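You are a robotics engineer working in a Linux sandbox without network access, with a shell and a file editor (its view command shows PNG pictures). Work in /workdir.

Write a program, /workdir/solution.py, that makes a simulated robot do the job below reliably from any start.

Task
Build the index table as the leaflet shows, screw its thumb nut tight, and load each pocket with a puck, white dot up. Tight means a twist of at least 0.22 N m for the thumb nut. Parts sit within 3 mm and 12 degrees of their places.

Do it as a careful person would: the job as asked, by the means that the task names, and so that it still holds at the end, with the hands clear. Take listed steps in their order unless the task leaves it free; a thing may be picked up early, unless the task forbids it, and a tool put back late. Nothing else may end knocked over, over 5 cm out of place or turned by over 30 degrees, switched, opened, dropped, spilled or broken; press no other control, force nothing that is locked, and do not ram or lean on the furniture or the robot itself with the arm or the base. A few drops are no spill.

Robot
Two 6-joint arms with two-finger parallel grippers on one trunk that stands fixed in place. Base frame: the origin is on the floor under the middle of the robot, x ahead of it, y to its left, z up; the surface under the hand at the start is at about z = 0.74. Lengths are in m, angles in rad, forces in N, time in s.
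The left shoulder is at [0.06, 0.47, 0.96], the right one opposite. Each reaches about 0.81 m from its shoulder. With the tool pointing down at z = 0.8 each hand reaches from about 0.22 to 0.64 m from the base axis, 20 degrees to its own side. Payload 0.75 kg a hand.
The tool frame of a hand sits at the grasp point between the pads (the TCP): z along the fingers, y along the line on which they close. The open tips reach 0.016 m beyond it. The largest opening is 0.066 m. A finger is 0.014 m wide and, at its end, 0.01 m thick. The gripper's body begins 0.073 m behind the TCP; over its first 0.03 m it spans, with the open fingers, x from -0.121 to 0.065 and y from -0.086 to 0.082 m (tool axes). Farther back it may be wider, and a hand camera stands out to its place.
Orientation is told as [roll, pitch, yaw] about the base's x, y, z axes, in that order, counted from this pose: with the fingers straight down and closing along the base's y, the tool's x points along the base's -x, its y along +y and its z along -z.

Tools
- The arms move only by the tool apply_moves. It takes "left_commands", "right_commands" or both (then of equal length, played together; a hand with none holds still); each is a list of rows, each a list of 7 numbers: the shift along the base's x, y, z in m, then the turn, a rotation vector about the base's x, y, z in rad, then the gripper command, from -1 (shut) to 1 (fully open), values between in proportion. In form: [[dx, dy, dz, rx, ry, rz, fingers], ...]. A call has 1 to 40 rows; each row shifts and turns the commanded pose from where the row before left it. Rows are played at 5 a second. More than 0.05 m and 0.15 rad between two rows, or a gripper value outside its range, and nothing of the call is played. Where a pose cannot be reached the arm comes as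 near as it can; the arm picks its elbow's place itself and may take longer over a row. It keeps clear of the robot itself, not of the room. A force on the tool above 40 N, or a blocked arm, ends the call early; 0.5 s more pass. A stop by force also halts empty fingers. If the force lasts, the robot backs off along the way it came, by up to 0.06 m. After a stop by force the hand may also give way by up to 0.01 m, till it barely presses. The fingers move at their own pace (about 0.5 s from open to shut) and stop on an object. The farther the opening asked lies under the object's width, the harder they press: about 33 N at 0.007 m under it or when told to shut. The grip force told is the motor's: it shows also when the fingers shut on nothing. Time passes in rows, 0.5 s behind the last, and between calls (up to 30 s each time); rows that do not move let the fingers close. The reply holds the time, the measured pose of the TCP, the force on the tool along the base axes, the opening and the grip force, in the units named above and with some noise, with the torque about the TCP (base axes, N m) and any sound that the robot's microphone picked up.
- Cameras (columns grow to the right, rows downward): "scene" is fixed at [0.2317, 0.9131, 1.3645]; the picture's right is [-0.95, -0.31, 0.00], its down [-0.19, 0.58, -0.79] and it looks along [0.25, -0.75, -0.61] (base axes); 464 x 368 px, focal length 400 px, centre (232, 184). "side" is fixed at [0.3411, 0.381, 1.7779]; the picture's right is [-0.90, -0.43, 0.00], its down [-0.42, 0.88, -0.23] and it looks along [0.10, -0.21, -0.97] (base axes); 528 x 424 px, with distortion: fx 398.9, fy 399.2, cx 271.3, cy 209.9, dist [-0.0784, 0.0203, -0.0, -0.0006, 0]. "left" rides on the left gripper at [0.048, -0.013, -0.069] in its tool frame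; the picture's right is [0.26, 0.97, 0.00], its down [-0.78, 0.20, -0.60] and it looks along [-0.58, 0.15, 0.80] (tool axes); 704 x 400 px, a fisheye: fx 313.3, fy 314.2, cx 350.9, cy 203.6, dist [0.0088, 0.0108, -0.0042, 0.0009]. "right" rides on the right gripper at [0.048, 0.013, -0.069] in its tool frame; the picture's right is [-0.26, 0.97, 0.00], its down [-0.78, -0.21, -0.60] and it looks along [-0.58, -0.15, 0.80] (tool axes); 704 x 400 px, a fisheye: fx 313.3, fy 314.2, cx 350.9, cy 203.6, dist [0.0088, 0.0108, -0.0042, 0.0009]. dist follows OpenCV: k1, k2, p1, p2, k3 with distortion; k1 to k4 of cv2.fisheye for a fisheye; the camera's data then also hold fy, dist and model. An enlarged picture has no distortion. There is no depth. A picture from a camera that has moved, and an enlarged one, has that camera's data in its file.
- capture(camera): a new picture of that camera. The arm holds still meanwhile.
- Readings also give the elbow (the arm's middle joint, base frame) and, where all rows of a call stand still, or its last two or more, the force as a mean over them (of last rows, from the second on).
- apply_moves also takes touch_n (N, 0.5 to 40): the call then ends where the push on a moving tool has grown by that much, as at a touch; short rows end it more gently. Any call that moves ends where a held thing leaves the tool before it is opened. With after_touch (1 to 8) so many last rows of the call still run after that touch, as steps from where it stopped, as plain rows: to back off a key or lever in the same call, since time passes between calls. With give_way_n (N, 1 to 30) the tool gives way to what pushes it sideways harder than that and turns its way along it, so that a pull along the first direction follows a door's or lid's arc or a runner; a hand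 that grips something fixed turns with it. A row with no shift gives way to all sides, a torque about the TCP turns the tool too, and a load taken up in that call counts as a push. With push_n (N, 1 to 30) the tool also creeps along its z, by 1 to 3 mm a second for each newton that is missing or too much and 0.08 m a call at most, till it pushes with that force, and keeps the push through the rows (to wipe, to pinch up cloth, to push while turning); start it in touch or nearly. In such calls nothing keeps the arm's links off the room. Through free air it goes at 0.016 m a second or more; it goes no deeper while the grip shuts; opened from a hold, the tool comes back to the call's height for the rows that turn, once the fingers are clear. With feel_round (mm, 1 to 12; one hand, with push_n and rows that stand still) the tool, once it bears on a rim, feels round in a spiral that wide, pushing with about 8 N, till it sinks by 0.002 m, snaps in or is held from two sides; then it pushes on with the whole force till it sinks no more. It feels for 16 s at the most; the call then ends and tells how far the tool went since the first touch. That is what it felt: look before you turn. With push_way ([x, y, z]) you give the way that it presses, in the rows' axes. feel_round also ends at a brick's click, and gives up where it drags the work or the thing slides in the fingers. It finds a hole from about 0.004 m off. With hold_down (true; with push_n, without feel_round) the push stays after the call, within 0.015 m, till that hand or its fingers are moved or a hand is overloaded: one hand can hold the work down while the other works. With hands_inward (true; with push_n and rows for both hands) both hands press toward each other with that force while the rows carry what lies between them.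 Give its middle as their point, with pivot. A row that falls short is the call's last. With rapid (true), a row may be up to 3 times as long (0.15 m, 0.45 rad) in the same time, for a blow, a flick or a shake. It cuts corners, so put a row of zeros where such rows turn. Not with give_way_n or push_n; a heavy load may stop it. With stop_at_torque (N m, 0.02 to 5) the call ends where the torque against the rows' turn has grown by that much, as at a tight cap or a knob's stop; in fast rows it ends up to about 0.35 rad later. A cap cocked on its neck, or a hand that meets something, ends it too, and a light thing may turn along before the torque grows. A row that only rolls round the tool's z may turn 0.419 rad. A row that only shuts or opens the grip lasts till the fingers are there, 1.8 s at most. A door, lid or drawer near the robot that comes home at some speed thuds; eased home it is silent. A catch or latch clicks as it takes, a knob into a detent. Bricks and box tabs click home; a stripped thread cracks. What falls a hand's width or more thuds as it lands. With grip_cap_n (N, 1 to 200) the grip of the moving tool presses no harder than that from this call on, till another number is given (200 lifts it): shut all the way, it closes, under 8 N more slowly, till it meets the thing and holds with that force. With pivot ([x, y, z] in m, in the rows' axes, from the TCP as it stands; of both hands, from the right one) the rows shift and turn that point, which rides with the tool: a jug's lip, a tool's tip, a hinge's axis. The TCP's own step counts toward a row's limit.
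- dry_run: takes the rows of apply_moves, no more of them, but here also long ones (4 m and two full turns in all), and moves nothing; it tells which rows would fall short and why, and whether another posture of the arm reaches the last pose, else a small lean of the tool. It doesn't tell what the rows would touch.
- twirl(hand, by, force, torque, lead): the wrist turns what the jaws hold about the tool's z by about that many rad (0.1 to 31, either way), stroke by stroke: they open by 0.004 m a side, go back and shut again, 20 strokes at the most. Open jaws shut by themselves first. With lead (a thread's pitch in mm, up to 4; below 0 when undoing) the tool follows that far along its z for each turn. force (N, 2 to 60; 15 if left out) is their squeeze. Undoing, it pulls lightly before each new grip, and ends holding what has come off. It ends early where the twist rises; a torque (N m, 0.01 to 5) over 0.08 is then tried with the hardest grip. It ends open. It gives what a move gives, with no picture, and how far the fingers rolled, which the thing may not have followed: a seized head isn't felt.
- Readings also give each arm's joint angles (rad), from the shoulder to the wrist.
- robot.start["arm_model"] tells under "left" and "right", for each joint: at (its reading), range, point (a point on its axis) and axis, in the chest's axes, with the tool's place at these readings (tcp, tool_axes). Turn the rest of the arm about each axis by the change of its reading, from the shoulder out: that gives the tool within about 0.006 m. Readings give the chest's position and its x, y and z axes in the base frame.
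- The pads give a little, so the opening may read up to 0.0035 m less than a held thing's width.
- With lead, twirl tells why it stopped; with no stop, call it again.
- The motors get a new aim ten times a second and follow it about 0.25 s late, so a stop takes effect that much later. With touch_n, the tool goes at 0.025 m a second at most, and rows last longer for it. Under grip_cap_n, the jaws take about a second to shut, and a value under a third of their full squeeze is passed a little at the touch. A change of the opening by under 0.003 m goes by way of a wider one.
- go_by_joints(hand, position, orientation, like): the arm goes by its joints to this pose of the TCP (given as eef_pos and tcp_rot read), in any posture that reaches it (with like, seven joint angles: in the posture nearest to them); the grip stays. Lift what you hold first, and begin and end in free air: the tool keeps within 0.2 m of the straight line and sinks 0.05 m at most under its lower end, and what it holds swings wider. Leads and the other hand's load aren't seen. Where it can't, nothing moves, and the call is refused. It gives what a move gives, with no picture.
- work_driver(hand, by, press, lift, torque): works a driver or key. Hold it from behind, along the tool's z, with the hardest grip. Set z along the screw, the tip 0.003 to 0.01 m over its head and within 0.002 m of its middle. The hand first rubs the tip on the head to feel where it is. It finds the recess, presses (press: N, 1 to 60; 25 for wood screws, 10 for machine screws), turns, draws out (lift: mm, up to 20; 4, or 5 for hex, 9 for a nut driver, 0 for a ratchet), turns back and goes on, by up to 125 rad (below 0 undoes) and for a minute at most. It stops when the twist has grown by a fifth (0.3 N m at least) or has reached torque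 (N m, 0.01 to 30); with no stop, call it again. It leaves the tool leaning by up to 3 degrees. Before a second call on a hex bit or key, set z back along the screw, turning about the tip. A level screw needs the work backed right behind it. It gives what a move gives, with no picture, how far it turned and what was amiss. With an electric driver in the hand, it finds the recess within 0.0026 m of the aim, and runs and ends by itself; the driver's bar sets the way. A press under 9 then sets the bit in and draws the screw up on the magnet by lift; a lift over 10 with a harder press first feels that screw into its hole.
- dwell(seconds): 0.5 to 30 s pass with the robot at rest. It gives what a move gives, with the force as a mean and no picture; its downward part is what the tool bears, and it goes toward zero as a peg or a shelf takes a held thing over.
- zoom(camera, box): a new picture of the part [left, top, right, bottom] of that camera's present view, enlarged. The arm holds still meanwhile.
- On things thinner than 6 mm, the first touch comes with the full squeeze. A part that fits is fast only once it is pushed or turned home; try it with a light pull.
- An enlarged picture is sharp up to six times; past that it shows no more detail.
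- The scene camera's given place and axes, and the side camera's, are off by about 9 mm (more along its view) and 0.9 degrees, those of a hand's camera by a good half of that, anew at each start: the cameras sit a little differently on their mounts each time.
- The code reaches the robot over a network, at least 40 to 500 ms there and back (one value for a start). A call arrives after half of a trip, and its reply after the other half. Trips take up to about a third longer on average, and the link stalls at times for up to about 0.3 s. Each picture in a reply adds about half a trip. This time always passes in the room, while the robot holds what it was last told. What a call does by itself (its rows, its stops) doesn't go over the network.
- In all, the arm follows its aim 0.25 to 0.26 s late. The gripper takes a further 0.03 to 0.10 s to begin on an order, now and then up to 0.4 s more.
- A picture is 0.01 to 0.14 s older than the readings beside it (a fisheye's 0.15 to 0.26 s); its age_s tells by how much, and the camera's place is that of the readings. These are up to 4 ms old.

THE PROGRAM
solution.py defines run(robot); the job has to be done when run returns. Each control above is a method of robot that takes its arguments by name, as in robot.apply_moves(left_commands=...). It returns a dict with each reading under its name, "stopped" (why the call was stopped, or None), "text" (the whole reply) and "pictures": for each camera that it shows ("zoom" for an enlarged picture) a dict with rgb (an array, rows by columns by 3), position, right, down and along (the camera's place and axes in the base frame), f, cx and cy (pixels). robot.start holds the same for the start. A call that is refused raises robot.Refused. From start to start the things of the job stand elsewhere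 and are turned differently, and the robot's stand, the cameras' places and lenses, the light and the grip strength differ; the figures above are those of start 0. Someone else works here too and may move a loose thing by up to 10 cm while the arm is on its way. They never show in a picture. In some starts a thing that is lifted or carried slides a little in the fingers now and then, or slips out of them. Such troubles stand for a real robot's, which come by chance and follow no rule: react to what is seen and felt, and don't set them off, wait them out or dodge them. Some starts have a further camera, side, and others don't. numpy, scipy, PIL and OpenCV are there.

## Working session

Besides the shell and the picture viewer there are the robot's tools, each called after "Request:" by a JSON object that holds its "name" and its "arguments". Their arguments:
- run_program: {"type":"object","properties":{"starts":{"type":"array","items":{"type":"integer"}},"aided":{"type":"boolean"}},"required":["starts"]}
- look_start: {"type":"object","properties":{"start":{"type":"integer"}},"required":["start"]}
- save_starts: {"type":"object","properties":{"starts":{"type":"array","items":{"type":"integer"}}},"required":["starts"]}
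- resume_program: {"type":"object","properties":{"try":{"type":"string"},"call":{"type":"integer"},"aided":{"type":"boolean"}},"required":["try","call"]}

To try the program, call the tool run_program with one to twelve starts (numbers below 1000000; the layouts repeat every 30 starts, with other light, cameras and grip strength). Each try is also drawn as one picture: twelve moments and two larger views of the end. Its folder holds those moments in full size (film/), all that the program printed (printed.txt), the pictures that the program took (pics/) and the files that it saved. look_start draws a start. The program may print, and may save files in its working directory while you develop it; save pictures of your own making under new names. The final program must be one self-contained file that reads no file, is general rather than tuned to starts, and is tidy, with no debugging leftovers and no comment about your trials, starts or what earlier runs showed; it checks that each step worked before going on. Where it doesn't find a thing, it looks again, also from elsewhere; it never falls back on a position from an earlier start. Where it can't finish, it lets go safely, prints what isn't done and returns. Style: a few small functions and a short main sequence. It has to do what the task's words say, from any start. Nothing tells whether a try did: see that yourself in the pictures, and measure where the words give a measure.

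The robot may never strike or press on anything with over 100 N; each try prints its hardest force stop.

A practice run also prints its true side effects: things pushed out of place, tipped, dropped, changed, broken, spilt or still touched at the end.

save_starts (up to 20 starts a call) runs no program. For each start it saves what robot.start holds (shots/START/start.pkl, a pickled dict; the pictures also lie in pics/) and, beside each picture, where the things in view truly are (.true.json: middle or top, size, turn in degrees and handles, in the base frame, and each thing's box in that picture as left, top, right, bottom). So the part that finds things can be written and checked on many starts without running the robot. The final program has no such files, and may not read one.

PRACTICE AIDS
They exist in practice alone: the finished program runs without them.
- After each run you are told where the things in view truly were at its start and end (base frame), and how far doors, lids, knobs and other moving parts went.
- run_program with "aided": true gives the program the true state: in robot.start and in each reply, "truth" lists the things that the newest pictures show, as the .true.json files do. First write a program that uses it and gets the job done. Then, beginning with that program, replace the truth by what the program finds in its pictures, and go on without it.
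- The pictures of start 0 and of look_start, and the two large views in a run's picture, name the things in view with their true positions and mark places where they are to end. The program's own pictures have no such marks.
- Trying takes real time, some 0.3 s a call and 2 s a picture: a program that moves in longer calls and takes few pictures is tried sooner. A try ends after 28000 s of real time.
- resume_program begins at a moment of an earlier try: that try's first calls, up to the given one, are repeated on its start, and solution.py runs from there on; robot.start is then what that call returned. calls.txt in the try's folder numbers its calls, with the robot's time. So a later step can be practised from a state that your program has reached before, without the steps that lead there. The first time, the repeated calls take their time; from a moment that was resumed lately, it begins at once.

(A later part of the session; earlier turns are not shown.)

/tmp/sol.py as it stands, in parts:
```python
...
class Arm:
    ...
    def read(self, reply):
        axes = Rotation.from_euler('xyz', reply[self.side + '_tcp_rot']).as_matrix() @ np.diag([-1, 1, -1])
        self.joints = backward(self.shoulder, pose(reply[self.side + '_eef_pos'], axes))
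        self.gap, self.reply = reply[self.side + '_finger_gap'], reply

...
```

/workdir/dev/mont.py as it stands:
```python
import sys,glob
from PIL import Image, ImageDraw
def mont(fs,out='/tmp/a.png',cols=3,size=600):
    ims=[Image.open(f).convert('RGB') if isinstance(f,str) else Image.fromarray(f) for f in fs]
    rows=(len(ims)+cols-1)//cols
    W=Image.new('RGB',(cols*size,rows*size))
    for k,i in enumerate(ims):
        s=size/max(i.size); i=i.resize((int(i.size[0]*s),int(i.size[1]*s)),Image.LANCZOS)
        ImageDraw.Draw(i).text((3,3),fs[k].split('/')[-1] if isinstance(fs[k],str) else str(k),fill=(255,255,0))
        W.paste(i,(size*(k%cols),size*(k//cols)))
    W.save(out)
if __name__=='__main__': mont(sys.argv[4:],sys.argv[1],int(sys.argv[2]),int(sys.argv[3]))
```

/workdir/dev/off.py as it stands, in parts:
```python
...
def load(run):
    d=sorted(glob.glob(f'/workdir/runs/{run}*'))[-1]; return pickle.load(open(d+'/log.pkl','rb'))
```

```bash
cd /workdir && cat dev/hook.py dev/off.py dev/cells.py dev/drysim.py; ls runs/026_start0 runs/026_start0/pics
```

```text
"""development wrapper: logs calls and views, keeps checkpoints"""
import glob, pickle, sys, time, os, io, contextlib, traceback
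def note(*a): print('[%d]'%CALLS[0],*a,flush=True)
for f in sorted(glob.glob('/workdir/src/[a-z]_*.py')): exec(compile(open(f).read(),f,'exec'))
np.set_printoptions(precision=1,suppress=True,linewidth=170,formatter={'float':lambda v:('%.4f'%v if 0<abs(v)<1 and FINE[0] else '%.1f'%v)})
FINE=[True]
def _fmt(a):
    if isinstance(a,np.ndarray) and a.dtype.kind=='f' and a.ndim==1:
        return '['+' '.join(('%.1f' if len(a)==6 else '%.4f')%v for v in a)+']'
    if isinstance(a,list) and a and isinstance(a[0],float): return '['+' '.join('%.2f'%v for v in a)+']'
    return a
def note(*a): print('[%d]'%CALLS[0],*map(_fmt,a),flush=True)
LOG=[]; REPLIES=[]; CALLS=[0]; CKPT={}; CELL_=[None]; T0=time.time()
class Spy:
    def __init__(s,robot): s.r=robot; s.start=robot.start; s.Refused=robot.Refused; s.time=0
    def __getattr__(s,name):
        f=getattr(s.r,name)
        def call(**k):
            if time.time()-T0>LIMIT[0]: raise RuntimeError('dev time limit')
            r=f(**k); CALLS[0]+=1; s.time=r.get('time_s',s.time); s.last=r
            if r.get('stopped') or 'sound' in r or any(w in r.get('text','') for w in ('thud','click','crack')): note('!!',r.get('stopped'),r.get('sound'),[l for l in r.get('text','').split('\n') if any(w in l for w in ('thud','click','crack','sound'))])
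            if 'left_finger_gap' in r: REPLIES.append((CALLS[0],name,{a:b for a,b in r.items() if a not in('pictures','text','truth')},{a:b for a,b in k.items()}))
            if 'truth' in r: s.truth=r['truth']
            return r
        return call
_picture=Arm.picture
def picture(self,take,**o):
    n=CALLS[0]; v=_picture(self,take,**o)
    RETAKES[0]+=CALLS[0]-n-1
    v.call=CALLS[0]; c=CELL_[0]
    LOG.append(dict(call=CALLS[0],side=self.side,gap=self.gap,offsets=self.offsets.copy(),mount=self.mount.copy(),who=[sys._getframe(k).f_code.co_name for k in (2,3,4)],tag=TAG[0],lens={k:x for k,x in v.lens.items() if k!='rgb'},png=cv2.imencode('.jpg',v.rgb,[cv2.IMWRITE_JPEG_QUALITY,97])[1],
        held=c and c.held and c.held.kind.name,hold=c and c.hold,things=c and [(t.kind.name,t.frame,t.fitted) for t in c.things]))
    return v
LIMIT=[7000]; TAG=['']; RETAKES=[0]
Arm.picture=picture
def state(cell):
    return dict(calls=CALLS[0],base=cell.base,board=cell.board,things=[(t.kind.name,t.frame,t.fitted) for t in cell.things],
        working=cell.working and cell.arms.index(cell.working),held=cell.held and cell.things.index(cell.held),hold=cell.hold,
        arms=[{k:v for k,v in a.__dict__.items() if k not in('robot','reply')} for a in cell.arms],cal=[(a.offsets,a.mount) for a in cell.arms])
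def checkpoint(cell,name):
    CKPT[CALLS[0]]=pickle.loads(pickle.dumps(state(cell))); note('== checkpoint',name,'real %.0f s'%(time.time()-T0),'cpu %.0f s'%time.process_time(),'sim %.0f s'%cell.arms[0].robot.time)
def restore(robot,run,call):
    s=pickle.load(open(sorted(glob.glob(f'/workdir/runs/{run}*'))[-1]+'/ckpt.pkl','rb'))[call]
    cell=Cell.__new__(Cell); KN={k.name:k for k in KINDS}; cell.arms=[]
    for d in s['arms']:
        a=Arm.__new__(Arm); a.__dict__.update(d); a.robot=robot; cell.arms.append(a)
    cell.base,cell.board,cell.hold=s['base'],s['board'],s['hold']; cell.things=[Thing(KN[n],f,x) for n,f,x in s['things']]
    cell.working=None if s['working'] is None else cell.arms[s['working']]; cell.held=None if s['held'] is None else cell.things[s['held']]
    cell.mishaps=[]; CALLS[0]=call; return cell
def session(robot,body,resume=None):
    robot=Spy(robot); cell=restore(robot,*resume) if resume else Cell(robot); CELL_[0]=cell
    with open('notes.txt','w') as f, contextlib.redirect_stdout(f):
        try: body(cell)
        except Exception: print(traceback.format_exc())
        finally:
            checkpoint(cell,'end'); pickle.dump((LOG,state(cell)),open('log.pkl','wb')); pickle.dump(REPLIES,open('replies.pkl','wb')); pickle.dump(CKPT,open('ckpt.pkl','wb'))
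def whole(robot,resume=None,first=0):
    """the whole job, or from a checkpoint on (first = number of steps done)"""
    def body(cell):
        global calibrate,search,make_room
        steps=[k for k in KINDS for _ in range(k.count)][max(first,0):]
        if resume:
            calibrate=lambda c:None; real=search
            def search(c):
                global search; search=real
            if first>=0: make_room=lambda *a:None
        try: build(cell,steps)
        except Trouble as t: print('NOT DONE',t,[k.name for k in steps])
        clear_hands(cell); print('FINISHED',not steps)
    session(robot,body,resume)
"""offline helpers on top of the sources"""
import sys, glob, pickle, os, time
sys.path.insert(0,'/workdir/dev')
note=print
for f in sorted(glob.glob('/workdir/src/[a-z]_*.py')): exec(compile(open(f).read(),f,'exec'))
from mont import mont
np.set_printoptions(precision=4,suppress=True,linewidth=170)
def overlay(view,shape,frame_cam,im=None,col=(255,255,0),masked=True):
    im=view.rgb.copy() if im is None else im
    _,px,n=view.outline(shape,frame_cam,masked)
    for u in px: cv2.circle(im,tuple((u*16).astype(int)),24,col,-1,cv2.LINE_AA,4)
    return im
class FakeArm:
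    def __init__(s,side):
        g=1 if side=='left' else -1; s.side=side; s.sign=g
        s.shoulder=np.array([.06,.47*g,.96]); s.offsets=np.zeros(6); s.gap=.066
        s.given_mount=pose([.0477,-.0122*g,-.0698],Rotation.from_matrix([[.2562*g,-.7765,-.5755],[.9666,.206*g,.1525*g],[-.001,-.5955,.8034]]).as_matrix()); s.mount=s.given_mount.copy()
def entry_view(e,arm=None,**k):
    if arm is None: arm=FakeArm(e['side']); arm.offsets,arm.mount=e['offsets'],e['mount']
    arm.gap=e['gap']; v=View(arm,dict(e['lens'],rgb=cv2.imdecode(e['png'],1)),**k); v.tag=e['tag']; v.call=e['call']; v.who=e['who']; return v
def load(run):
    d=sorted(glob.glob(f'/workdir/runs/{run}*'))[-1]; return pickle.load(open(d+'/log.pkl','rb'))
exec(open('/workdir/dev/off.py').read())
import re
KN={k.name:k for k in KINDS}
def rundir(run): return sorted(glob.glob(f'/workdir/runs/{run}*'))[-1]
def cell_from(run,call=None):
    ck=pickle.load(open(rundir(run)+'/ckpt.pkl','rb')); s=ck[call or max(ck)]
    cell=Cell.__new__(Cell); cell.arms=[]
    for d in s['arms']:
        a=Arm.__new__(Arm); a.__dict__.update(d); cell.arms.append(a)
    cell.base,cell.board,cell.hold=s['base'],s['board'],s['hold']; cell.things=[Thing(KN[n],f,x) for n,f,x in s['things']]
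    cell.working=None if s['working'] is None else cell.arms[s['working']]; cell.held=None; cell.mishaps=[]
    return cell
def notes(run):
    out=[]
    for l in open(rundir(run)+'/notes.txt'):
        m=re.match(r'\[(\d+)\] (.*)',l)
        if m: out.append((int(m[1]),m[2]))
    return out
"""the whole sequence on true layouts with ideal arms: checks plans, ways and clearances"""
exec(open('/workdir/dev/off.py').read())
L=pickle.load(open('/workdir/dev/layouts.pkl','rb'))
class R: start=pickle.load(open('/workdir/shots/9/start.pkl','rb'))
KN={k.name:k for k in KINDS}; OUT=[]; C=[None]; WORST=[]; TGT=[None]; ROT=[0]
def note(*a):
    if a[0]=='plan': OUT.append('%s:%s%.1f(%.1f)'%(a[1].split()[-1],a[2][0],a[7],a[4]))
    if a[0]=='stroke plan': OUT.append('stroke:%s%.1f(%.1f)'%(a[1][0],a[3],a[2]))
    if a[0]=='stroke': ROT[0]+=1
checkpoint=lambda *a:None
def drive(s,goals,touching=False,force=0,rest=True,**o):
    c=C[0]; who=[sys._getframe(k).f_code.co_name for k in (1,2,3)]
    pts=c.obstacles(c.held,TGT[0])
    for q in goals:
        t=forward(s.shoulder,q); r=hand_clearance(t,s.gap,pts)+.004
        if c.held and 'go' in who: r=min(r,part_clearance(c.held.kind,raised(t@c.hold,.003),pts)+.003)
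        lim=(q<LOWEST-.03).any() or (q>HIGHEST+.03).any()
        if (r<0.001 and 'dip' not in who) or lim: WORST.append((round(float(r),4),lim and q.round(2).tolist(),who[1:],OUT[-1:] ))
    if 'orbit' in who and force==1.0: s.tw=getattr(s,'tw',0)+abs(yaw_of(forward(s.shoulder,goals[-1])@inverse(s.tool())))
    s.joints=goals[-1]
Arm.drive=drive; Arm.play=lambda *a,**k:None; Arm.push=lambda s:0; Arm.twist=lambda s:.1 if s.tw<38 else .6
def grip(s,o): s.opening=o; s.gap=o or TGT[0].kind.width
Arm.grip=grip
measure=lambda arm,kind,frame,heights=0:frame; measure_held=lambda *a:True
_ap=approach
def approach(cell,arm,thing,hand):
    TGT[0]=None; r=_ap(cell,arm,thing,hand); TGT[0]=thing; return r
_sa=set_aside
def set_aside(cell,thing): OUT.append('aside:'+thing.kind.name); return _sa(cell,thing)
calibrate=lambda c:None; search=lambda c:None
for n in map(int,sys.argv[1:]):
    l=L[n]; cell=C[0]=Cell(R); cell.base=upright(*l['base'],TABLE,-np.pi/2); t=time.time(); OUT.clear(); WORST.clear(); ROT[0]=0
    for th in l['things']:
        c=th['centre']; yaw=np.radians(th['yaw'])
        if th['name']=='peg board': cell.board=upright(c[0],c[1],TABLE,yaw)@pose((.0675,0,0))
        elif th['name'] in KN:
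            k=KN[th['name']]; f=upright(c[0],c[1],c[2]-k.height/2,yaw)
            if k is CRANK: f=f@pose((-.0085,0,0))
            cell.things.append(Thing(k,f))
    steps=[k for k in KINDS for _ in range(k.count)]
    try: build(cell,steps); TGT[0]=None; clear_hands(cell)
    except Trouble as e: OUT.append('FAIL '+str(e))
    print(n,' '.join(OUT),'strokes',ROT[0],'%ds'%(time.time()-t),flush=True)
    seen=set()
    for w in sorted(WORST,key=lambda w:w[0]):
        key=str(w[2:])
        if key not in seen: seen.add(key); print('    ',w)
runs/026_start0:
calls.txt
film
film.png
hand.pkl
pics
printed.txt
solution.py

runs/026_start0/pics:
000_left.json
000_left.png
000_right.json
000_right.png
000_scene.json
000_scene.png
000_side.json
000_side.png
003_zoom.json
003_zoom.png
006_zoom.json
006_zoom.png
010_zoom.json
010_zoom.png
013_zoom.json
013_zoom.png
017_zoom.json
017_zoom.png
020_zoom.json
020_zoom.png
023_zoom.json
023_zoom.png
026_zoom.json
026_zoom.png
029_zoom.json
029_zoom.png
```

```bash
cd /workdir && cat src/c_vision.py src/d_models.py src/f_finding.py
```

```text
# ---------------------------------------------------------------- pictures

FINGER = np.array([(-0.0018, 0, 0.0151), (0.008, 0, 0.0151), (-0.0018, 0.002, 0.0151), (0.008, 0.002, 0.0151),
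                   (-0.027, 0.007, -0.055), (0.022, 0.007, -0.055), (-0.027, 0.032, -0.055), (0.022, 0.032, -0.055)])


def project(lens, points):
    """Pixels of points that are given in the camera's frame."""
    if lens.get('model') == 'fisheye':
        angle = np.arctan2(length(points[..., :2]), points[..., 2])
        angle = angle * np.polyval([*lens['dist'][::-1], 1], np.minimum(angle, 1.5) ** 2)
        flat = unit(points[..., :2]) * angle[..., None]
    else:
        flat = points[..., :2] / np.maximum(points[..., 2:], 1e-3)
    return flat * [lens['f'], lens.get('fy', lens['f'])] + [lens['cx'], lens['cy']]


class View:
    """A picture from a hand's camera, with the arm's joint angles and opening at that moment."""

    def __init__(self, arm, picture, with_fingers=False):
        self.arm, self.gap, self.lens, self.rgb = arm, arm.gap, picture, picture['rgb']
        self.focus = np.array([picture['f'], picture.get('fy', picture['f'])])
        self.centre = np.array([picture['cx'], picture['cy']])
        axes = Rotation.from_matrix(np.c_[picture['right'], picture['down'], picture['along']]).as_matrix()
        self.joints = backward(arm.shoulder, pose(picture['position'], axes) @ inverse(arm.given_mount))
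        smooth = cv2.GaussianBlur(self.rgb.astype(np.float32), (0, 0), 1.1)
        total = smooth.sum(2, keepdims=True) + 45
        self.features = np.concatenate([np.log(total), 1.5 * smooth / total], 2)
        self.free = np.ones(total.shape[:2], np.uint8) if with_fingers else self.beside_fingers(arm.gap)

    def tool(self):
        return forward(self.arm.shoulder, self.joints + self.arm.offsets)

    def camera(self):
        return self.tool() @ self.arm.mount

    def project(self, points):
        return project(self.lens, points)

    def beside_fingers(self, gap, margin=0.0006):
        """Ones where the picture is not hidden by the fingers."""
        free = np.ones(self.rgb.shape[:2], np.uint8)
        corners = np.vstack([FINGER + margin * np.array(s) for s in itertools.product((-1, 1), repeat=3)])
        if self.lens.get('model') == 'fisheye':
            rows, columns = np.indices(free.shape)
            free[np.hypot(columns - self.centre[0], rows - self.centre[1]) > 1.05 * self.focus[0]] = 0
        for side in (-1, 1):
            points = apply(inverse(self.arm.mount), (corners + [0, gap / 2, 0]) * [1, side, 1])
            pixels = self.project(points)
            cv2.fillConvexPoly(free, cv2.convexHull(np.clip(pixels, -3e4, 3e4).astype(np.int32)), 0)
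        return free

    def sample(self, image, pixels):
        pixels = np.atleast_2d(np.clip(pixels, -9, 9999)).astype(np.float32)
        return cv2.remap(image, pixels[..., 0], pixels[..., 1], cv2.INTER_LINEAR)

    def outline(self, shape, frame, masked=True):
        """Where the shape's edges lie in the picture: points (camera frame), pixels and normals."""
        edges = placed(frame, shape.seen_from(inverse(frame)[:3, 3]))
        pixels = self.project(edges[:, :3])
        normals = unit(self.project(edges[:, :3] + 1e-5 * edges[:, 3:6]) - pixels)[:, ::-1] * [1, -1]
        keep = ((pixels > 4) & (pixels < np.array(self.free.shape[::-1]) - 5)).all(1)
        if masked and keep.any():
            keep &= self.sample(self.free, pixels[None])[0] > 0
        return edges[keep, :3], pixels[keep], normals[keep]

    def edge_offsets(self, pixels, normals, reach):
        """Edges along each normal: their distances and steepnesses."""
        steps = np.arange(-reach - 2, reach + 2.5)
        along = normals[:, None, ::-1] * [1, -1]
        line = pixels[:, None] + steps[None, :, None] * normals[:, None]
        profile = sum(self.sample(self.features, line + k * along) for k in (-1.5, 0, 1.5)) / 3
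        slope = length(profile[:, 2:] - profile[:, :-2]) / 2
        before, here, after = slope[:, :-2], slope[:, 1:-1], slope[:, 2:]
        peak = (here >= before) & (here > after)
        shift = np.where(peak, 0.5 * (before - after) / np.minimum(before - 2 * here + after, -1e-9), 0)
        return steps[2:-2] + shift, peak * here

    def directions(self, shrink):
        """A small picture of edge directions, as doubled angles."""
        small = cv2.resize(self.features, None, fx=1 / shrink, fy=1 / shrink, interpolation=cv2.INTER_AREA)
        field = ((cv2.Sobel(small, -1, 1, 0) + 1j * cv2.Sobel(small, -1, 0, 1)) ** 2).sum(2) / 64
        field *= cv2.resize(cv2.erode(self.free, np.ones((9, 9))), field.shape[::-1]) / (abs(field) + 0.03 ** 2)
        return cv2.GaussianBlur(np.dstack([field.real, field.imag]).astype(np.float32), (0, 0), 0.8)


def slide(view, shape, frames, reach, shrink=4):
    """Slides each frame (camera frame) across the picture to where its edges fit best; the best first."""
    margin = int(reach * view.focus[0] / length(frames[0][:3, 3]) / shrink) + 1
    field = view.directions(shrink)
    padded = cv2.copyMakeBorder(field, margin, margin, margin, margin, cv2.BORDER_CONSTANT)
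    results = []
    for frame in frames:
        _, pixels, normals = view.outline(shape, frame, masked=False)
        if len(pixels) < 10:
            continue
        template = np.zeros_like(field)
        columns, rows = np.minimum((pixels / shrink).astype(int), np.array(field.shape[1::-1]) - 1).T
        np.add.at(template, (rows, columns), np.c_[normals[:, 0] ** 2 - normals[:, 1] ** 2, 2 * normals.prod(1)])
        _, score, _, best = cv2.minMaxLoc(cv2.matchTemplate(padded, template, cv2.TM_CCORR))
        middle = np.median(pixels, 0) - view.centre
        old, new = (unit(np.r_[p / view.focus, 1]) for p in (middle, middle + shrink * (np.array(best) - margin)))
        results.append((score / len(pixels), pose(matrix=rotation(np.cross(old, new))) @ frame))
    return [frame for _, frame in sorted(results, key=lambda result: -result[0])]


def edge_pull(view, camera, shape, frame, width, masked=True):
    """How the picture's edges pull on the frame: weighted normal equations, and each edge's match."""
    points, pixels, normals = view.outline(shape, inverse(camera) @ frame, masked)
    if len(points) < 8:
        return np.zeros((6, 6)), np.zeros(6), np.zeros(8)
    offsets, steepness = view.edge_offsets(pixels, normals, int(3 * width) + 1)
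    nearness = np.exp(-0.5 * (offsets / width) ** 2)
    likely = nearness * steepness ** 2 / (steepness ** 2 + 0.06 ** 2)
    target = offsets[np.arange(len(points)), likely.argmax(1)]
    weight = likely.max(1) / (likely.max(1) + 0.1) / (1 + width) ** 2 * min(1, 100 / len(points))
    match = (nearness * steepness ** 2 / (steepness ** 2 + 0.012 ** 2)).max(1)
    push = normals * view.focus / points[:, 2:]
    push = np.c_[push, -(push * points[:, :2]).sum(1) / points[:, 2]] @ camera[:3, :3].T
    slopes = np.c_[push, np.cross(apply(camera, points) - frame[:3, 3], push)]
    return slopes.T @ (slopes * weight[:, None]), slopes.T @ (weight * target), match


def refine(sights, shape, frame, prior, spread, widths=(6, 4, 3, 2, 1.5), masked=True, pivot=(0, 0, 0)):
    """Fits a frame to the edges in (view, camera pose) pairs; returns it, its match and its information.

    The spread tells how far the pivot, a point of the shape, may shift and turn from the prior.
    """
    lever = np.eye(6)
    lever[:3, 3:] = np.cross(np.eye(3), prior[:3, :3] @ pivot).T
    stiffness = lever.T @ np.diag(1 / np.square(spread)) @ lever
    for width in np.repeat(widths, 3):
        pulls = [edge_pull(view, camera, shape, frame, width, masked) for view, camera in sights]
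        information = sum(pull[0] for pull in pulls)
        force = sum(pull[1] for pull in pulls) + stiffness @ difference(prior, frame)
        frame = nudged(frame, np.linalg.solve(information + stiffness, force))
    return frame, np.concatenate([pull[2] for pull in pulls]).mean(), information


# ---------------------------------------------------------------- the things of the job
# The base's frame lies on the table under the housing, with x toward the motor's shaft.
# A part's frame lies in the middle of its underside.

SCREWS = [(x, y) for x in (-0.063, 0.093) for y in (-0.058, 0.073)]
MARKS = Shape([box(-0.03, 0.06, -0.065, -0.047, 0.012, step=0.003),
               *[ring(0.00215, 0.0147, centre=screw, count=16) for screw in SCREWS]])
BASE = Shape([MARKS.edges, box(-0.075, 0.105, -0.07, 0.085, 0.0115, step=0.008), rings((17.8, 35.5), (23.5, 36.2))],
             [(0, 0, 0.0237, 0.012, 0.035)])
POCKET = 0.0557 * np.sqrt([0.5, 0.5])


def finger_shape(gap):
    lines = [((-0.0018, 0, 0.0151), (0.008, 0, 0.0151)), ((-0.0018, 0, 0.0151), (-0.0145, 0.0035, -0.02)),
             ((0.008, 0.002, 0.0151), (0.0121, 0.0107, -0.005))]
    edges = []
    for line, side in itertools.product(lines, (-1, 1)):
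        a, b = np.add(line, [0, gap / 2, 0]) * [1, side, 1]
        edges += [[*point, *unit(b - a), 0, 0, -1] for point in np.linspace(a, b, 22)[1:-1]]
    return Shape(edges)


def crank_shape():
    body = arc(0.0259, start=0.77, end=TURN - 0.77)
    hollow = arc(0.0361, (0.05, 0), np.pi + 0.52, np.pi - 0.52, 16)
    arm = np.vstack([path([(0.024, -0.0091), (0.0355, -0.0075)])[:-1], arc(0.0075, (0.0355, 0), -1.57, 1.57, 12),
                     path([(0.0355, 0.0075), (0.024, 0.0091)])[1:]])
    hole = np.vstack([arc(0.0052, start=0.9, end=TURN - 0.9, count=16), path([(0.0032, -0.003), (0.0032, 0.003)], 0.001)])
    return Shape([curve(body, 0.014), curve(body, 0.0003, OUTSIDE), curve(hollow, 0.014), curve(arm, 0.0053),
                  ring(0.0029, 0.0133, centre=(0.0355, 0), count=14), rings((10.2, 27.5)), curve(hole, 0.0275)],
                 [(0, 0, 0.0102, 0.014, 0.0275)], [(-0.004, 0, 0.018, 0, 0.014)])


def cross_shape():
    slot = [path([(0.0355, -0.0032), (0.015, -0.0032)]), path([(0.015, 0.0032), (0.0355, 0.0032)])]
    tips = [arc(0.0356, start=a, end=a + 0.155, count=3) for a in (0.09, -0.245)]
    hollow = arc(0.0266, (0.0354, 0.0354), -1.6, -3.11, 20)
    quarter = [curve(line, 0.008) for line in (*slot, *tips, hollow)] + [curve(hollow, 0.0003, OUTSIDE)]
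    return Shape([fourfold(*quarter), rings((12.6, 21.8)), box(-0.0063, 0.0063, -0.0063, 0.0063, 0.0218)],
                 [(0, 0, 0.0126, 0.008, 0.0218)])


def spindle_shape():
    corner = [riser(0.006, 0.006, 0.028, 0.0915, seen, 0.003) for seen in ((1, 0, 0), (0, 1, 0))]
    flat = [curve(path([(half, -half), (half, half)], 0.0015), z, seen)
            for half, z, seen in ((0.006, 0.028, OUTSIDE), (0.006, 0.0915, (1, 0.6)), (0.0045, 0.094, OUTSIDE))]
    turned = rings((7.5, 1, OUTSIDE), (10.5, 24.3, OUTSIDE), (10.4, 28), (4, 109.5, (1, 1.3)), (3, 111))
    return Shape([fourfold(*corner, *flat), turned],
                 [(0, 0, 0.0039, 0.094, 0.1095), (0, 0, 0.0105, 0.024, 0.028), (0, 0, 0.0075, 0.001, 0.024)],
                 [(0, 0, 0.006, 0.028, 0.0915)])


def turned_shape(radius, height, *profile):
    return Shape([rings(*profile)], [(0, 0, radius, 0, height)])


@dataclass(eq=False)
class Kind:
    """A kind of part. Its bulk is a few upright cylinders (x, radius, height); the last one is gripped."""
    name: str
    shape: Shape
    colour: str
    face: tuple          # inner and outer radius and height of a ring that shows the colour
    bulk: list
    tips: float          # how far over the underside the fingertips end
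    period: float = 0    # the turn after which it looks the same; 0 if round
    count: int = 1

    def __post_init__(self):
        self.radius = max(x + radius for x, radius, _ in self.bulk)
        self.width, self.height = 2 * self.bulk[-1][1], self.bulk[-1][2]


BEARING = Kind('ball bearing', turned_shape(0.0175, 0.0103, (14.2, 10.8), (10.2, 10.7), (8.3, 11), (7.6, 10),
                                            (17.5, 10.3, BEVEL), (17.5, 0.6, OUTSIDE)),
               'red', (0.0112, 0.0132, 0.0107), [(0, 0.0175, 0.011)], 0.0045)
SPINDLE = Kind('spindle', spindle_shape(), None, None, [(0, 0.0105, 0.028), (0, 0.006, 0.111)], 0.07, TURN / 4)
CRANK = Kind('drive crank', crank_shape(), 'green', (0.007, 0.016, 0.02),
             [(0, 0.026, 0.014), (0.0355, 0.0075, 0.0135), (0, 0.0102, 0.0275)], 0.0165, TURN)
CROSS = Kind('geneva cross', cross_shape(), 'yellow', (0.01, 0.02, 0.015),
             [(0, 0.0356, 0.008), (0, 0.0126, 0.022)], 0.011, TURN / 4)
SLEEVE = Kind('spacer sleeve', turned_shape(0.014, 0.0155, (9.8, 16), (8.8, 15), (13.5, 16), (14, 15.5, BEVEL),
                                            (14, 0.5, OUTSIDE)),
              'black', (0.0105, 0.013, 0.016), [(0, 0.014, 0.016)], 0.004)
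DISC = Kind('index disc', Shape([rings((83.5, 12), (83.5, 0.3, OUTSIDE), (18.1, 28)),
                                 fourfold(ring(0.02, 0.012, centre=POCKET, count=32)),
                                 box(-0.0063, 0.0063, -0.0063, 0.0063, 0.028)], [(0, 0, 0.018, 0.012, 0.028)]),
            'red', (0.04, 0.08, 0.012), [(0, 0.0835, 0.012), (0, 0.018, 0.028)], 0.015, TURN / 4)
WASHER = Kind('clamp washer', turned_shape(0.017, 0.0075, (5.3, 8), (4.3, 7), (16.5, 8), (17, 7.5, BEVEL), (17, 0.5, OUTSIDE)),
              'blue', (0.007, 0.015, 0.008), [(0, 0.017, 0.008)], 0.0015)
NUT = Kind('thumb nut', Shape([rings((4.3, 19.3), (5, 20), (17.5, 20))], [(0, 0, 0.0178, 0.008, 0.019)]),
           'black', (0.006, 0.016, 0.02), [(0, 0.018, 0.02)], 0.005)
PUCK = Kind('work puck', turned_shape(0.019, 0.018, (9, 19.1), (18, 19), (19, 18, BEVEL), (19, 1, OUTSIDE)),
            'black', (0.0105, 0.017, 0.019), [(0, 0.019, 0.019)], 0.009, count=4)
KINDS = (BEARING, SPINDLE, CRANK, CROSS, SLEEVE, DISC, WASHER, NUT, PUCK)
SOCKET_FLOOR, NUT_ON_THREAD, NUT_SEATED = 0.008, 0.1268, 0.119
BOARD = Kind('peg board', Shape([box(-0.167, 0.032, -0.035, 0.035, 0.007, step=0.005), rings((13.6, 27), (13.6, 7, OUTSIDE)),
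                                 placed(pose(SOCKET_FLOOR * UP), SPINDLE.shape.edges)],
                                [(0, 0, 0.0136, 0.007, 0.027)], [(0, 0, 0.006, 0.027, 0.1)]), None, None, [(0, 0, 0)], 0)


@dataclass(eq=False)
class Thing:
    kind: Kind
    frame: np.ndarray
    fitted: bool = False


# ---------------------------------------------------------------- finding things

HUES = dict(red=(5, 22), yellow=(45, 18), green=(130, 40), blue=(205, 30))
CELL = 0.0015
SPOT_HEIGHT = 0.012


def balanced(view):
    """The picture in shares of the table's own colour, or of a grey as bright as most of the picture."""
    rgb = cv2.GaussianBlur(view.rgb.astype(np.float32), (0, 0), 0.7) + 1
    grey = rgb[(view.free > 0) & (np.ptp(rgb, axis=2) < 0.3 * rgb.max(2)) & (rgb.max(2) > 85)]
    table = np.median(grey, 0) if len(grey) > 500 else np.full(3, 170, np.float32)
    return rgb / table / max(1, 0.85 * float(np.percentile(rgb.max(2)[view.free > 0], 60) / table.max()))


def shows(colours, name):
    """How clearly balanced colours are the named one, from 0 to 1."""
    hue, saturation, value = np.moveaxis(cv2.cvtColor(colours.astype(np.float32), cv2.COLOR_RGB2HSV), -1, 0)
    if name == 'black':
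        return np.clip((0.72 - value) / 0.2, 0, 1) * np.clip((0.55 - saturation) / 0.15, 0, 1)
    if name == 'grey':
        return np.clip((0.93 - value) / 0.15, 0, 1) * (value > 0.4) * (saturation < 0.2)
    middle, width = HUES[name]
    return (abs(wrap(hue - middle, 360)) < width) * np.clip((saturation - 0.1) / 0.2, 0, 1) * (value > 0.25)


class Plan:
    """A view laid flat on a level plane over the table, within bounds (x0, x1, y0, y1)."""

    def __init__(self, view, bounds, height):
        grid = np.meshgrid(np.arange(*bounds[:2], CELL), np.arange(*bounds[2:], CELL), [TABLE + height], indexing='ij')
        self.points, camera = np.concatenate(grid, 2), view.camera()
        pixels = view.project(apply(inverse(camera), self.points))
        self.colours = view.sample(balanced(view), pixels)
        steep = unit(camera[:3, 3] - self.points)[..., 2] > 0.55
        self.known = (view.sample(cv2.erode(view.free, np.ones((5, 5))), pixels) * steep).astype(np.float32)

    def blobs(self, colour, inside, around):
        """How much more the colour shows within one mask than within another, at every point."""
        strength = (shows(self.colours, colour) * self.known).astype(np.float32)
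        sums = [[cv2.filter2D(image, -1, (mask / mask.sum()).astype(np.float32), borderType=cv2.BORDER_CONSTANT)
                 for image in (strength, self.known)] for mask in (inside, around)]
        (within, known), (outside, known_outside) = sums
        return (within / (known + 0.01) - 1.7 * outside / (known_outside + 0.01)) * (known > 0.65) * (known_outside > 0.45)

    def peaks(self, score, least, spacing=0.03):
        tops = (score == cv2.dilate(score, np.ones((int(spacing / CELL) | 1,) * 2))) & (score > least)
        peaks = []
        for strength, point in sorted(zip(score[tops], self.points[tops]), key=lambda peak: -peak[0]):
            if all(length(point - other) > spacing / 2 for _, other in peaks):
                peaks.append((strength, point))
        return peaks

    def spots(self, colour, radius, least):
        reach = np.arange(-int(radius / CELL) - 9, int(radius / CELL) + 10) * CELL
        distance = np.hypot(*np.meshgrid(reach, reach))
        return self.peaks(self.blobs(colour, distance < radius, abs(distance - radius - 0.009) < 0.004), least, 1.7 * radius)

    def boards(self):
        """Scores and likely middles of the peg board; the best first."""
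        reach = np.arange(-80, 81) * CELL
        points, found = np.stack(np.meshgrid(reach, reach, [0], indexing='ij'), -1)[:, :, 0], []
        for yaw in np.radians(np.arange(-180, 0, 7.5)):
            beyond = (abs(apply(spin(-yaw), points)[..., :2]) - (0.1, 0.035)).max(2)
            found += self.peaks(self.blobs('grey', beyond < 0, abs(beyond - 0.01) < 0.006), 0.2, 0.1)[:1]
        return sorted(found, key=lambda board: -board[0])


def colour_match(view, kind, frame):
    """The share of the part's face that has the right colour; only a puck has a white middle."""
    if kind.colour is None:
        return 1.0
    inner, outer, z = kind.face
    colours, seen = balanced(view), inverse(view.camera()) @ frame
    face = view.project(apply(seen, np.vstack([ring(r, z)[:, :3] for r in np.linspace(inner, outer, 3)])))[None]
    free = view.sample(view.free, face) > 0
    share = shows(view.sample(colours, face), kind.colour)[free].mean() if free.any() else 0
    if kind.colour == 'black':
        dot = view.sample(colours, view.project(apply(seen, ring(0.007, z)[:, :3]))[None])
        share *= (np.mean(dot.mean(2) > 0.8) > 0.6) == (kind is PUCK)
    return share


def share_in_sight(view, kind, frame):
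    """The share of the part's edges that neither the fingers nor the picture's border hide."""
    seen = inverse(view.camera()) @ frame
    return len(view.outline(kind.shape, seen)[0]) / len(kind.shape.seen_from(inverse(seen)[:3, 3]))


def fit_part(view, kind, guesses, reach, spread):
    """The best (frame, match) for a part near the guesses."""
    camera, fits = view.camera(), [(guesses[0], 0)]
    for frame in slide(view, kind.shape, [inverse(camera) @ guess for guess in guesses], reach)[:3]:
        frame = camera @ frame
        prior = min(guesses, key=lambda guess: length(difference(guess, frame)[2:] * [10, 1, 1, 1]))
        sight = frame[:3, 3] - camera[:3, 3]
        frame = pose(frame[:3, 3] + sight * (prior[2, 3] - frame[2, 3]) / min(sight[2], -0.02), prior)
        frame, match, _ = refine([(view, camera)], kind.shape, frame, frame, spread)
        doubt = min(1, colour_match(view, kind, frame) / 0.4) * min(1, share_in_sight(view, kind, frame) / 0.7)
        fits.append((frame, match * doubt))
    return max(fits, key=lambda fit: fit[1])


def identify(view, kinds, point):
    """Which of the kinds stands near the point, and how: (kind, frame, match)."""
    fits = []
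    for kind in kinds:
        yaws = np.arange(0, kind.period or 0.1, 0.13)
        guesses = [upright(*(point + z * UP), yaw) for yaw in yaws for z in (-SPOT_HEIGHT, 0.002)]
        fits.append((kind, *fit_part(view, kind, guesses, 0.02, [0.01, 0.01, 0.006, 0.01, 0.01, 0.2])))
    return max(fits, key=lambda fit: fit[2])


def fit_tilted(view, kind, frame):
    """The best (frame, match) for a part that may lean on something."""
    swings = [apply(spin(angle), [tilt, 0, 0]) for tilt in (0.2, 0.45) for angle in np.arange(8) * TURN / 8]
    level = upright(*frame[:2, 3], TABLE + 0.005 if frame[2, 3] < TABLE + 0.05 else frame[2, 3], yaw_of(frame))
    guesses = [nudged(level, np.r_[0, 0, 0, swing]) @ spin(yaw) for swing in [np.zeros(3), *swings]
               for yaw in ((-0.1, 0, 0.1) if kind.period else (0,))]
    return fit_part(view, kind, guesses, 0.012, [0.01, 0.01, 0.008, 0.15, 0.15, 0.2])
```

```bash
cd /workdir && cat src/g_calib.py src/i_survey.py; cat solution.py
```

```text
# ---------------------------------------------------------------- calibration

# Distance, outward and sideways lean, and turn of the hand for the views of the base.
CALIBRATION_VIEWS = [(0.24, 0, 0, 0), (0.2, 0.1, 0.3, 0.5), (0.2, 0.1, -0.3, -0.5), (0.16, 0.55, 0, 0),
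                     (0.17, 0, 0, 1.2), (0.13, 0, 0, 0), (0.17, 0, 0, -1.2), (0.32, 0.3, 0, 0),
                     (0.22, 0.3, 0.35, -0.4), (0.22, 0.3, -0.35, 0.4), (0.26, 0, 0, 0.8), (0.26, 0, 0, -0.8)]


def best_fit(view, shape, guesses, reach, spread, tries=4, masked=True):
    """The best fit (frame in the camera's frame, match, information) from several guesses."""
    fits = [refine([(view, np.eye(4))], shape, frame, frame, spread, masked=masked)
            for frame in slide(view, shape, guesses, reach)[:tries]]
    return max(fits, key=lambda fit: fit[1], default=(guesses[0], 0, np.zeros((6, 6))))


def whitener(information, floor):
    return np.linalg.cholesky(np.linalg.inv(np.linalg.inv(information + np.eye(6)) + np.diag(np.square(floor)))).T


def see_fingers(view):
    """The tool's frame as the camera sees it, from the edges of the open fingers."""
    given = inverse(view.arm.given_mount)
    guesses = [pose(given[:3, 3] * scale, given) for scale in np.arange(0.88, 1.13, 0.02)]
    shape, spread = finger_shape(view.gap), [0.01] * 3 + [0.006] * 3
    fits = [refine([(view, np.eye(4))], shape, frame, pose(frame[:3, 3], given), spread, (10, 6, 4, 3, 2, 1.5), False)
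            for frame in slide(view, shape, guesses, 0.014)[:6]]
    return max(fits, key=lambda fit: fit[1])


def see_base(view, base, reach):
    """The base's frame as the camera sees it, if it is within reach of where it is thought to be."""
    guess = inverse(view.camera()) @ base
    spans = np.linspace(-1, 1, 5) * min(reach / 0.03, 1)
    guesses = [pose(guess[:3, 3] * (1 + 0.08 * a), guess @ spin(0.1 * b)) for a in spans for b in spans]
    spread = [0.02] * 3 + [0.06] * 3
    frame, match, _ = best_fit(view, BASE, guesses, reach, spread)
    frame, marks_match, information = refine([(view, np.eye(4))], MARKS, frame, frame, spread, (3, 2, 1.5, 1))
    return frame, min(match, marks_match), information


def adjust(arms, base, sightings):
    """Fits joint offsets, camera mounts and the base's place to (view, frame, information, is_base) sightings."""
    weights = [whitener(information, [2e-4, 2e-4, 4e-4] + [0.002 if is_base else 0.02] * 3)
               for _, _, information, is_base in sightings]
    spread = np.tile([0.02] * 3 + [0.04] * 3 + [0.005] * 3 + [0.007] * 3, len(arms))

    def errors(x):
        for arm, part in zip(arms, x[3:].reshape(-1, 12)):
            arm.offsets, arm.mount = part[:6], nudged(arm.given_mount, part[6:])
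        place = upright(x[0], x[1], TABLE, x[2])
        seen = [inverse(view.camera()) @ place if is_base else inverse(view.arm.mount) for view, _, _, is_base in sightings]
        return np.concatenate([x[3:] / spread] + [weight @ difference(frame, sighting[1])
                                                  for weight, frame, sighting in zip(weights, seen, sightings)])

    start = np.concatenate([base[:2, 3], [yaw_of(base)]]
                           + [np.r_[arm.offsets, difference(arm.mount, arm.given_mount)] for arm in arms])
    x = least_squares(errors, start, loss='soft_l1', f_scale=2.5, x_scale=1e-3, max_nfev=25).x
    misfits = length(errors(x)[len(spread):].reshape(-1, 6))
    return upright(x[0], x[1], TABLE, x[2]), misfits


def spot_base(cell):
    """Finds the base roughly by its blue housing, and returns the first sighting of it."""
    arm = cell.arms[0]
    for y, x in itertools.product((0.17, 0.32, 0.02), (0.5, 0.42, 0.58)):
        arm.move(arm.view_pose((x, y, TABLE), 0.3))
        for _, point in Plan(arm.capture(), (0.3, 0.75, -0.2, 0.5), 0.03).spots('blue', 0.024, 0.3)[:3]:
            view = arm.zoom(point, 0.14)
            frame, match, information = see_base(view, upright(*point[:2], TABLE, -TURN / 4), 0.03)
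            if match > 0.55:
                found = view.camera() @ frame
                return upright(*found[:2, 3], TABLE, yaw_of(found)), (view, frame, information, True)
    raise Trouble('the base was not found')


def calibrate(cell):
    """Measures each camera against its fingers, then each arm's joint offsets by looking at the base."""
    sightings = []
    for arm in cell.arms:
        cell.use(arm)
        for y in (0.25, 0.1, 0.35):
            arm.move(arm.view_pose((0.42, y * arm.sign - 0.05 * (arm.sign < 0), TABLE), 0.27))
            view = arm.zoom(apply(arm.tool(), 0.005 * UP), 0.06, with_fingers=True)
            frame, match, information = see_fingers(view)
            if match > 0.8:
                break
        arm.mount = inverse(frame)
        sightings.append((view, frame, information, False))
        if cell.base is None:
            cell.base, sighting = spot_base(cell)
            sightings.append(sighting)
        seen = 0
        for distance, outward, sideways, turn in CALIBRATION_VIEWS:
            middle = apply(cell.base, (0.015, 0, 0.012))
            if seen >= 8 or not cell.look_from(arm, arm.view_pose(middle, distance, (outward, sideways), turn)):
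                continue
            view = arm.zoom(middle, 0.115 if seen > 1 else 0.14)
            frame, match, information = see_base(view, cell.base, 0.012 if seen > 2 else 0.035)
            if match > 0.5:
                seen += 1
                sightings.append((view, frame, information, True))
                cell.base, _ = adjust(cell.arms, cell.base, sightings)
        if seen < 4:
            raise Trouble(f'the {arm.side} arm could not be calibrated')
    for k, (view, _, _, is_base) in enumerate(sightings):
        if is_base:
            guess = inverse(view.camera()) @ cell.base
            frame, _, information = refine([(view, np.eye(4))], MARKS, guess, guess, [0.01] * 3 + [0.02] * 3, (3, 2, 1.5, 1))
            sightings[k] = (view, frame, information, True)
    cell.base, misfits = adjust(cell.arms, cell.base, sightings)
    note('calibrated', misfits.round(1))



# ---------------------------------------------------------------- surveying

# Colour, radius and least strength of the spots by which the kinds are found.
SPOTS = [('red', 0.08, 0.4, [DISC]), ('green', 0.026, 0.25, [CRANK]), ('yellow', 0.026, 0.15, [CROSS]),
         ('blue', 0.017, 0.15, [WASHER]), ('red', 0.015, 0.08, [BEARING]), ('black', 0.018, 0.2, [PUCK, NUT, SLEEVE])]
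SURE_MATCH, FAIR_MATCH = 0.72, 0.55


def missing(cell):
    return [kind for kind in KINDS if len(cell.all(kind)) < kind.count]


def wanted(cell, kinds, point):
    """Whether a spot may be a missing part, rather than the leaflet, the housing, a peg or a known part of that colour."""
    x, y, _ = apply(inverse(cell.base), point)
    if abs(x) < 0.26 and y > 0.205 or WASHER in kinds and np.hypot(x, y) < 0.035 and point[2] < TABLE + 0.05:
        return False
    if cell.board is not None and SPINDLE not in kinds and length((apply(cell.board, PEGS) - point)[:, :2]).min() < 0.018:
        return False
    known = any(thing.kind in kinds and length(thing.frame[:2, 3] - point[:2]) < thing.kind.radius + 0.008
                for thing in cell.things)
    return not known and bool(set(kinds) & set(missing(cell)))


def inspect(cell, arm, kinds, point, least):
    """Enlarges a spot and adds the part that is there; returns how well it matches."""
    if kinds == [SPINDLE]:
        return inspect_board(cell, arm, point, least)
    view = arm.zoom(point, max(kind.radius for kind in kinds) + 0.022)
    kind, frame, match = identify(view, kinds, point)
    if 0.2 < match < SURE_MATCH:
        tilted, tilted_match = fit_tilted(view, kind, frame)
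        if tilted_match > match + 0.1:
            frame, match = tilted, tilted_match - 0.05
    note('inspect', kind.name, round(match, 2), frame[:3, 3], round(tilt_of(frame), 2))
    if match > least and wanted(cell, [kind], frame[:3, 3]):
        cell.things.append(Thing(kind, frame))
    return match


def inspect_board(cell, arm, point, least):
    """Measures the peg board whose middle is near a point, and adds the spindle in its socket."""
    view = arm.zoom(point + 0.02 * UP, 0.17)
    guesses = [upright(*point[:2], TABLE, yaw) @ pose((0.0675, 0, 0)) for yaw in np.arange(0, TURN, 0.06)]
    frame, match = fit_part(view, BOARD, guesses, 0.025, [0.02, 0.02, 0.001, 0.003, 0.003, 0.1])
    note('board', round(match, 2), frame[:3, 3], yaw_of(frame))
    if match > least - 0.1:
        cell.board = upright(*frame[:2, 3], TABLE, yaw_of(frame))
        cell.things.append(Thing(SPINDLE, raised(cell.board, SOCKET_FLOOR)))
    return match


def spots_in(cell, view, bounds):
    """For the missing kinds, (kinds, spots) on the table and on the fitted disc; spots behind known things count less."""
    plans, points = [Plan(view, bounds, SPOT_HEIGHT)], cell.obstacles()
    for disc in cell.all(DISC, True):
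        x, y, z = disc.frame[:3, 3]
        plans.append(Plan(view, (x - 0.12, x + 0.12, y - 0.12, y + 0.12), z - TABLE + 0.008 + SPOT_HEIGHT))
    if SPINDLE in missing(cell):
        yield [SPINDLE], plans[0].boards()[:2]
    for colour, radius, least, kinds in SPOTS:
        if set(kinds) & set(missing(cell)):
            spots = [(strength * (1 if sight_clearance(view.camera()[:3, 3], point, points) > 0.006 else 0.3), point)
                     for plan in plans for strength, point in plan.spots(colour, radius, least)]
            yield kinds, sorted(spots, key=lambda spot: -spot[0])


def scan(cell, arm, bounds, doubts):
    """Takes a picture and inspects its spots; those that stay in doubt are listed as (match, kinds, point)."""
    for kinds, spots in spots_in(cell, arm.capture(), bounds):
        failures = 0
        for strength, point in spots:
            tried = sum(others == kinds and length(point - place) < 0.015 for _, others, place in doubts)
            if wanted(cell, kinds, point):
                fresh = tried < 2 and failures < (1 if SPINDLE in kinds else 3)
                match = inspect(cell, arm, kinds, point, SURE_MATCH) if fresh else 0.3 * strength
                failures += fresh and match < SURE_MATCH
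                doubts.append((match, kinds, point))


def lookouts(cell, area, turn):
    """A few (arm, tool pose) pairs from which the points of an area are seen."""
    options, unseen, points = [], np.ones(len(area), bool), cell.obstacles()
    for arm in cell.arms:
        view = View(arm, arm.lens)
        clear = cv2.erode(view.beside_fingers(OPEN), np.ones((45, 45)), borderValue=0)
        for reach, bearing, sway in itertools.product((0.3, 0.4, 0.5, 0.58), np.arange(-1.2, 0.9, 0.2), (-0.6, 0, 0.6)):
            point = np.r_[arm.shoulder[:2], TABLE] + apply(spin(bearing * arm.sign), (reach, 0, 0))
            tool = arm.view_pose(point, 0.27, turn=turn + sway) if point[0] > 0.25 else None
            if tool is not None and hand_clearance(tool, OPEN, points) > 0.02:
                camera = tool @ arm.mount
                seen = view.sample(clear, view.project(apply(inverse(camera), area))[None])[0] > 0
                options.append((arm, tool, seen & (unit(camera[:3, 3] - area)[:, 2] > 0.7)))
    chosen = []
    while True:
        arm, tool, seen = max(options, key=lambda option: (option[2] & unseen).sum())
        if (seen & unseen).sum() < 3:
            return sorted(chosen, key=lambda lookout: lookout[0] is not cell.working)
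        chosen.append((arm, tool))
        unseen &= ~seen


def table_points(cell, step):
    """Points on the part of the table where things stand."""
    return sheet((*(cell.base[:2, 3] - (0.23, 0.54)), TABLE), (0.46, 0, 0), (0, 1.0, 0), step)


def survey(cell, near=None, turn=0.0):
    """Looks for the missing parts, round a point or all over the table; then looks closely at doubtful spots."""
    area, doubts, visited = table_points(cell, 0.025), [], []
    bounds = (area[0, 0] - 0.1, area[-1, 0] + 0.05, area[0, 1] - 0.1, area[-1, 1] + 0.1)
    if near is not None:
        area = area[np.argsort(length(area[:, :2] - near[:2]))[:100]]
    for arm, tool in lookouts(cell, area, turn):
        if missing(cell) and cell.look_from(arm, tool):
            scan(cell, arm, bounds, doubts)
    for _, kinds, point in sorted(doubts, key=lambda doubt: -doubt[0]):
        if wanted(cell, kinds, point) and len(visited) < 8 and all(length(point - other) > 0.015 for other in visited):
            arm = cell.look_at(point, 0.2 if SPINDLE in kinds else 0.12, turn)
            if arm:
                visited.append(point)
                inspect(cell, arm, kinds, point, FAIR_MATCH)


def search(cell):
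    """Surveys the table, from other viewpoints each time, while something is missing."""
    for turn in (0, 0.3, -0.3):
        if missing(cell):
            survey(cell, turn=turn)
exec(open('/workdir/dev/hook.py').read())
def run(robot):
    arm=Arm(robot,'left'); sc=robot.start['pictures']['scene']; out=[]
    eye=np.array(sc['position']); R=np.c_[sc['right'],sc['down'],sc['along']]
    p=np.array([0.36,0.42,1.0]); to=unit(eye-p)
    az=np.arctan2(to[1],to[0]); el=np.arcsin(to[2])
    poses=[]
    for roll in (0,np.pi/2,np.pi,-np.pi/2):
        poses.append(pose(p,facing(az+np.pi,-0*el)@spin(roll)))
    for roll in (0,np.pi/2,np.pi,-np.pi/2):
        poses.append(pose(p,facing(az,el)@spin(roll)))
    poses.append(pose(p+[0,.05,.05],facing(az,1.5)@spin(np.pi/2)))
    for k,t in enumerate(poses):
        q=backward(arm.shoulder,t); print(k,q,arm.reaches(t))
        if not arm.reaches(t): continue
        arm.drive(list(np.linspace(arm.joints,q,25)[1:]))
        if k==4: arm.grip(.037)
        c=apply(arm.tool(),(0,0,-.07)); u=project(sc,(c-eye)@R); h=95
        u=np.clip(u,h,np.array([464,368])-h)
        z=robot.zoom(camera='scene',box=[int(u[0]-h),int(u[1]-h),int(u[0]+h),int(u[1]+h)])['pictures']['zoom']
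        out.append((z,arm.tool(),arm.gap))
    pickle.dump(out,open('hand.pkl','wb'))
```

```bash
cd /workdir && cat > /tmp/h.py <<'E'
exec(open('/workdir/dev/off.py').read())
H=pickle.load(open('/workdir/runs/026_start0/hand.pkl','rb'))
ims=[]
for z,t,g in H:
    print(z['rgb'].shape,z['f'],t[:3,3],g)
    ims.append(z['rgb'])
mont(ims,3,520)
E
python3 /tmp/h.py
```

```text
(368, 464, 3) 774.7 [0.361  0.4198 0.9989] 0.0659
(368, 464, 3) 774.7 [0.3606 0.4197 1.0022] 0.0659
(368, 464, 3) 774.7 [0.3598 0.4185 0.998 ] 0.0659
(368, 464, 3) 774.7 [0.3596 0.4222 1.0012] 0.0659
(368, 464, 3) 774.7 [0.3596 0.4195 0.9993] 0.0371
(368, 464, 3) 774.7 [0.3602 0.4187 0.9997] 0.0371
(368, 464, 3) 774.7 [0.3601 0.4207 1.0006] 0.0371
(368, 464, 3) 774.7 [0.3588 0.4197 1.0001] 0.0371
(368, 464, 3) 774.7 [0.361  0.4708 1.0492] 0.0371Traceback (most recent call last):
    format = EXTENSION[ext]
             ~~~~~~~~~^^^^^
KeyError: ''

The above exception was the direct cause of the following exception:

Traceback (most recent call last):
  File "/tmp/h.py", line 7, in <module>
    mont(ims,3,520)
    ~~~~^^^^^^^^^^^
  File "/workdir/dev/mont.py", line 11, in mont
    W.save(out)
    ~~~~~~^^^^^
ValueError: unknown file extension: 
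```

```bash
cd /workdir && cat dev/mont.py; sed -i 's/mont(ims,3,520)/mont(ims,cols=3,size=520)/' /tmp/h.py; python3 /tmp/h.py >/dev/null
```

```text
import sys,glob
from PIL import Image, ImageDraw
def mont(fs,out='/tmp/a.png',cols=3,size=600):
    ims=[Image.open(f).convert('RGB') if isinstance(f,str) else Image.fromarray(f) for f in fs]
    rows=(len(ims)+cols-1)//cols
    W=Image.new('RGB',(cols*size,rows*size))
    for k,i in enumerate(ims):
        s=size/max(i.size); i=i.resize((int(i.size[0]*s),int(i.size[1]*s)),Image.LANCZOS)
        ImageDraw.Draw(i).text((3,3),fs[k].split('/')[-1] if isinstance(fs[k],str) else str(k),fill=(255,255,0))
        W.paste(i,(size*(k%cols),size*(k//cols)))
    W.save(out)
if __name__=='__main__': mont(sys.argv[4:],sys.argv[1],int(sys.argv[2]),int(sys.argv[3]))
```

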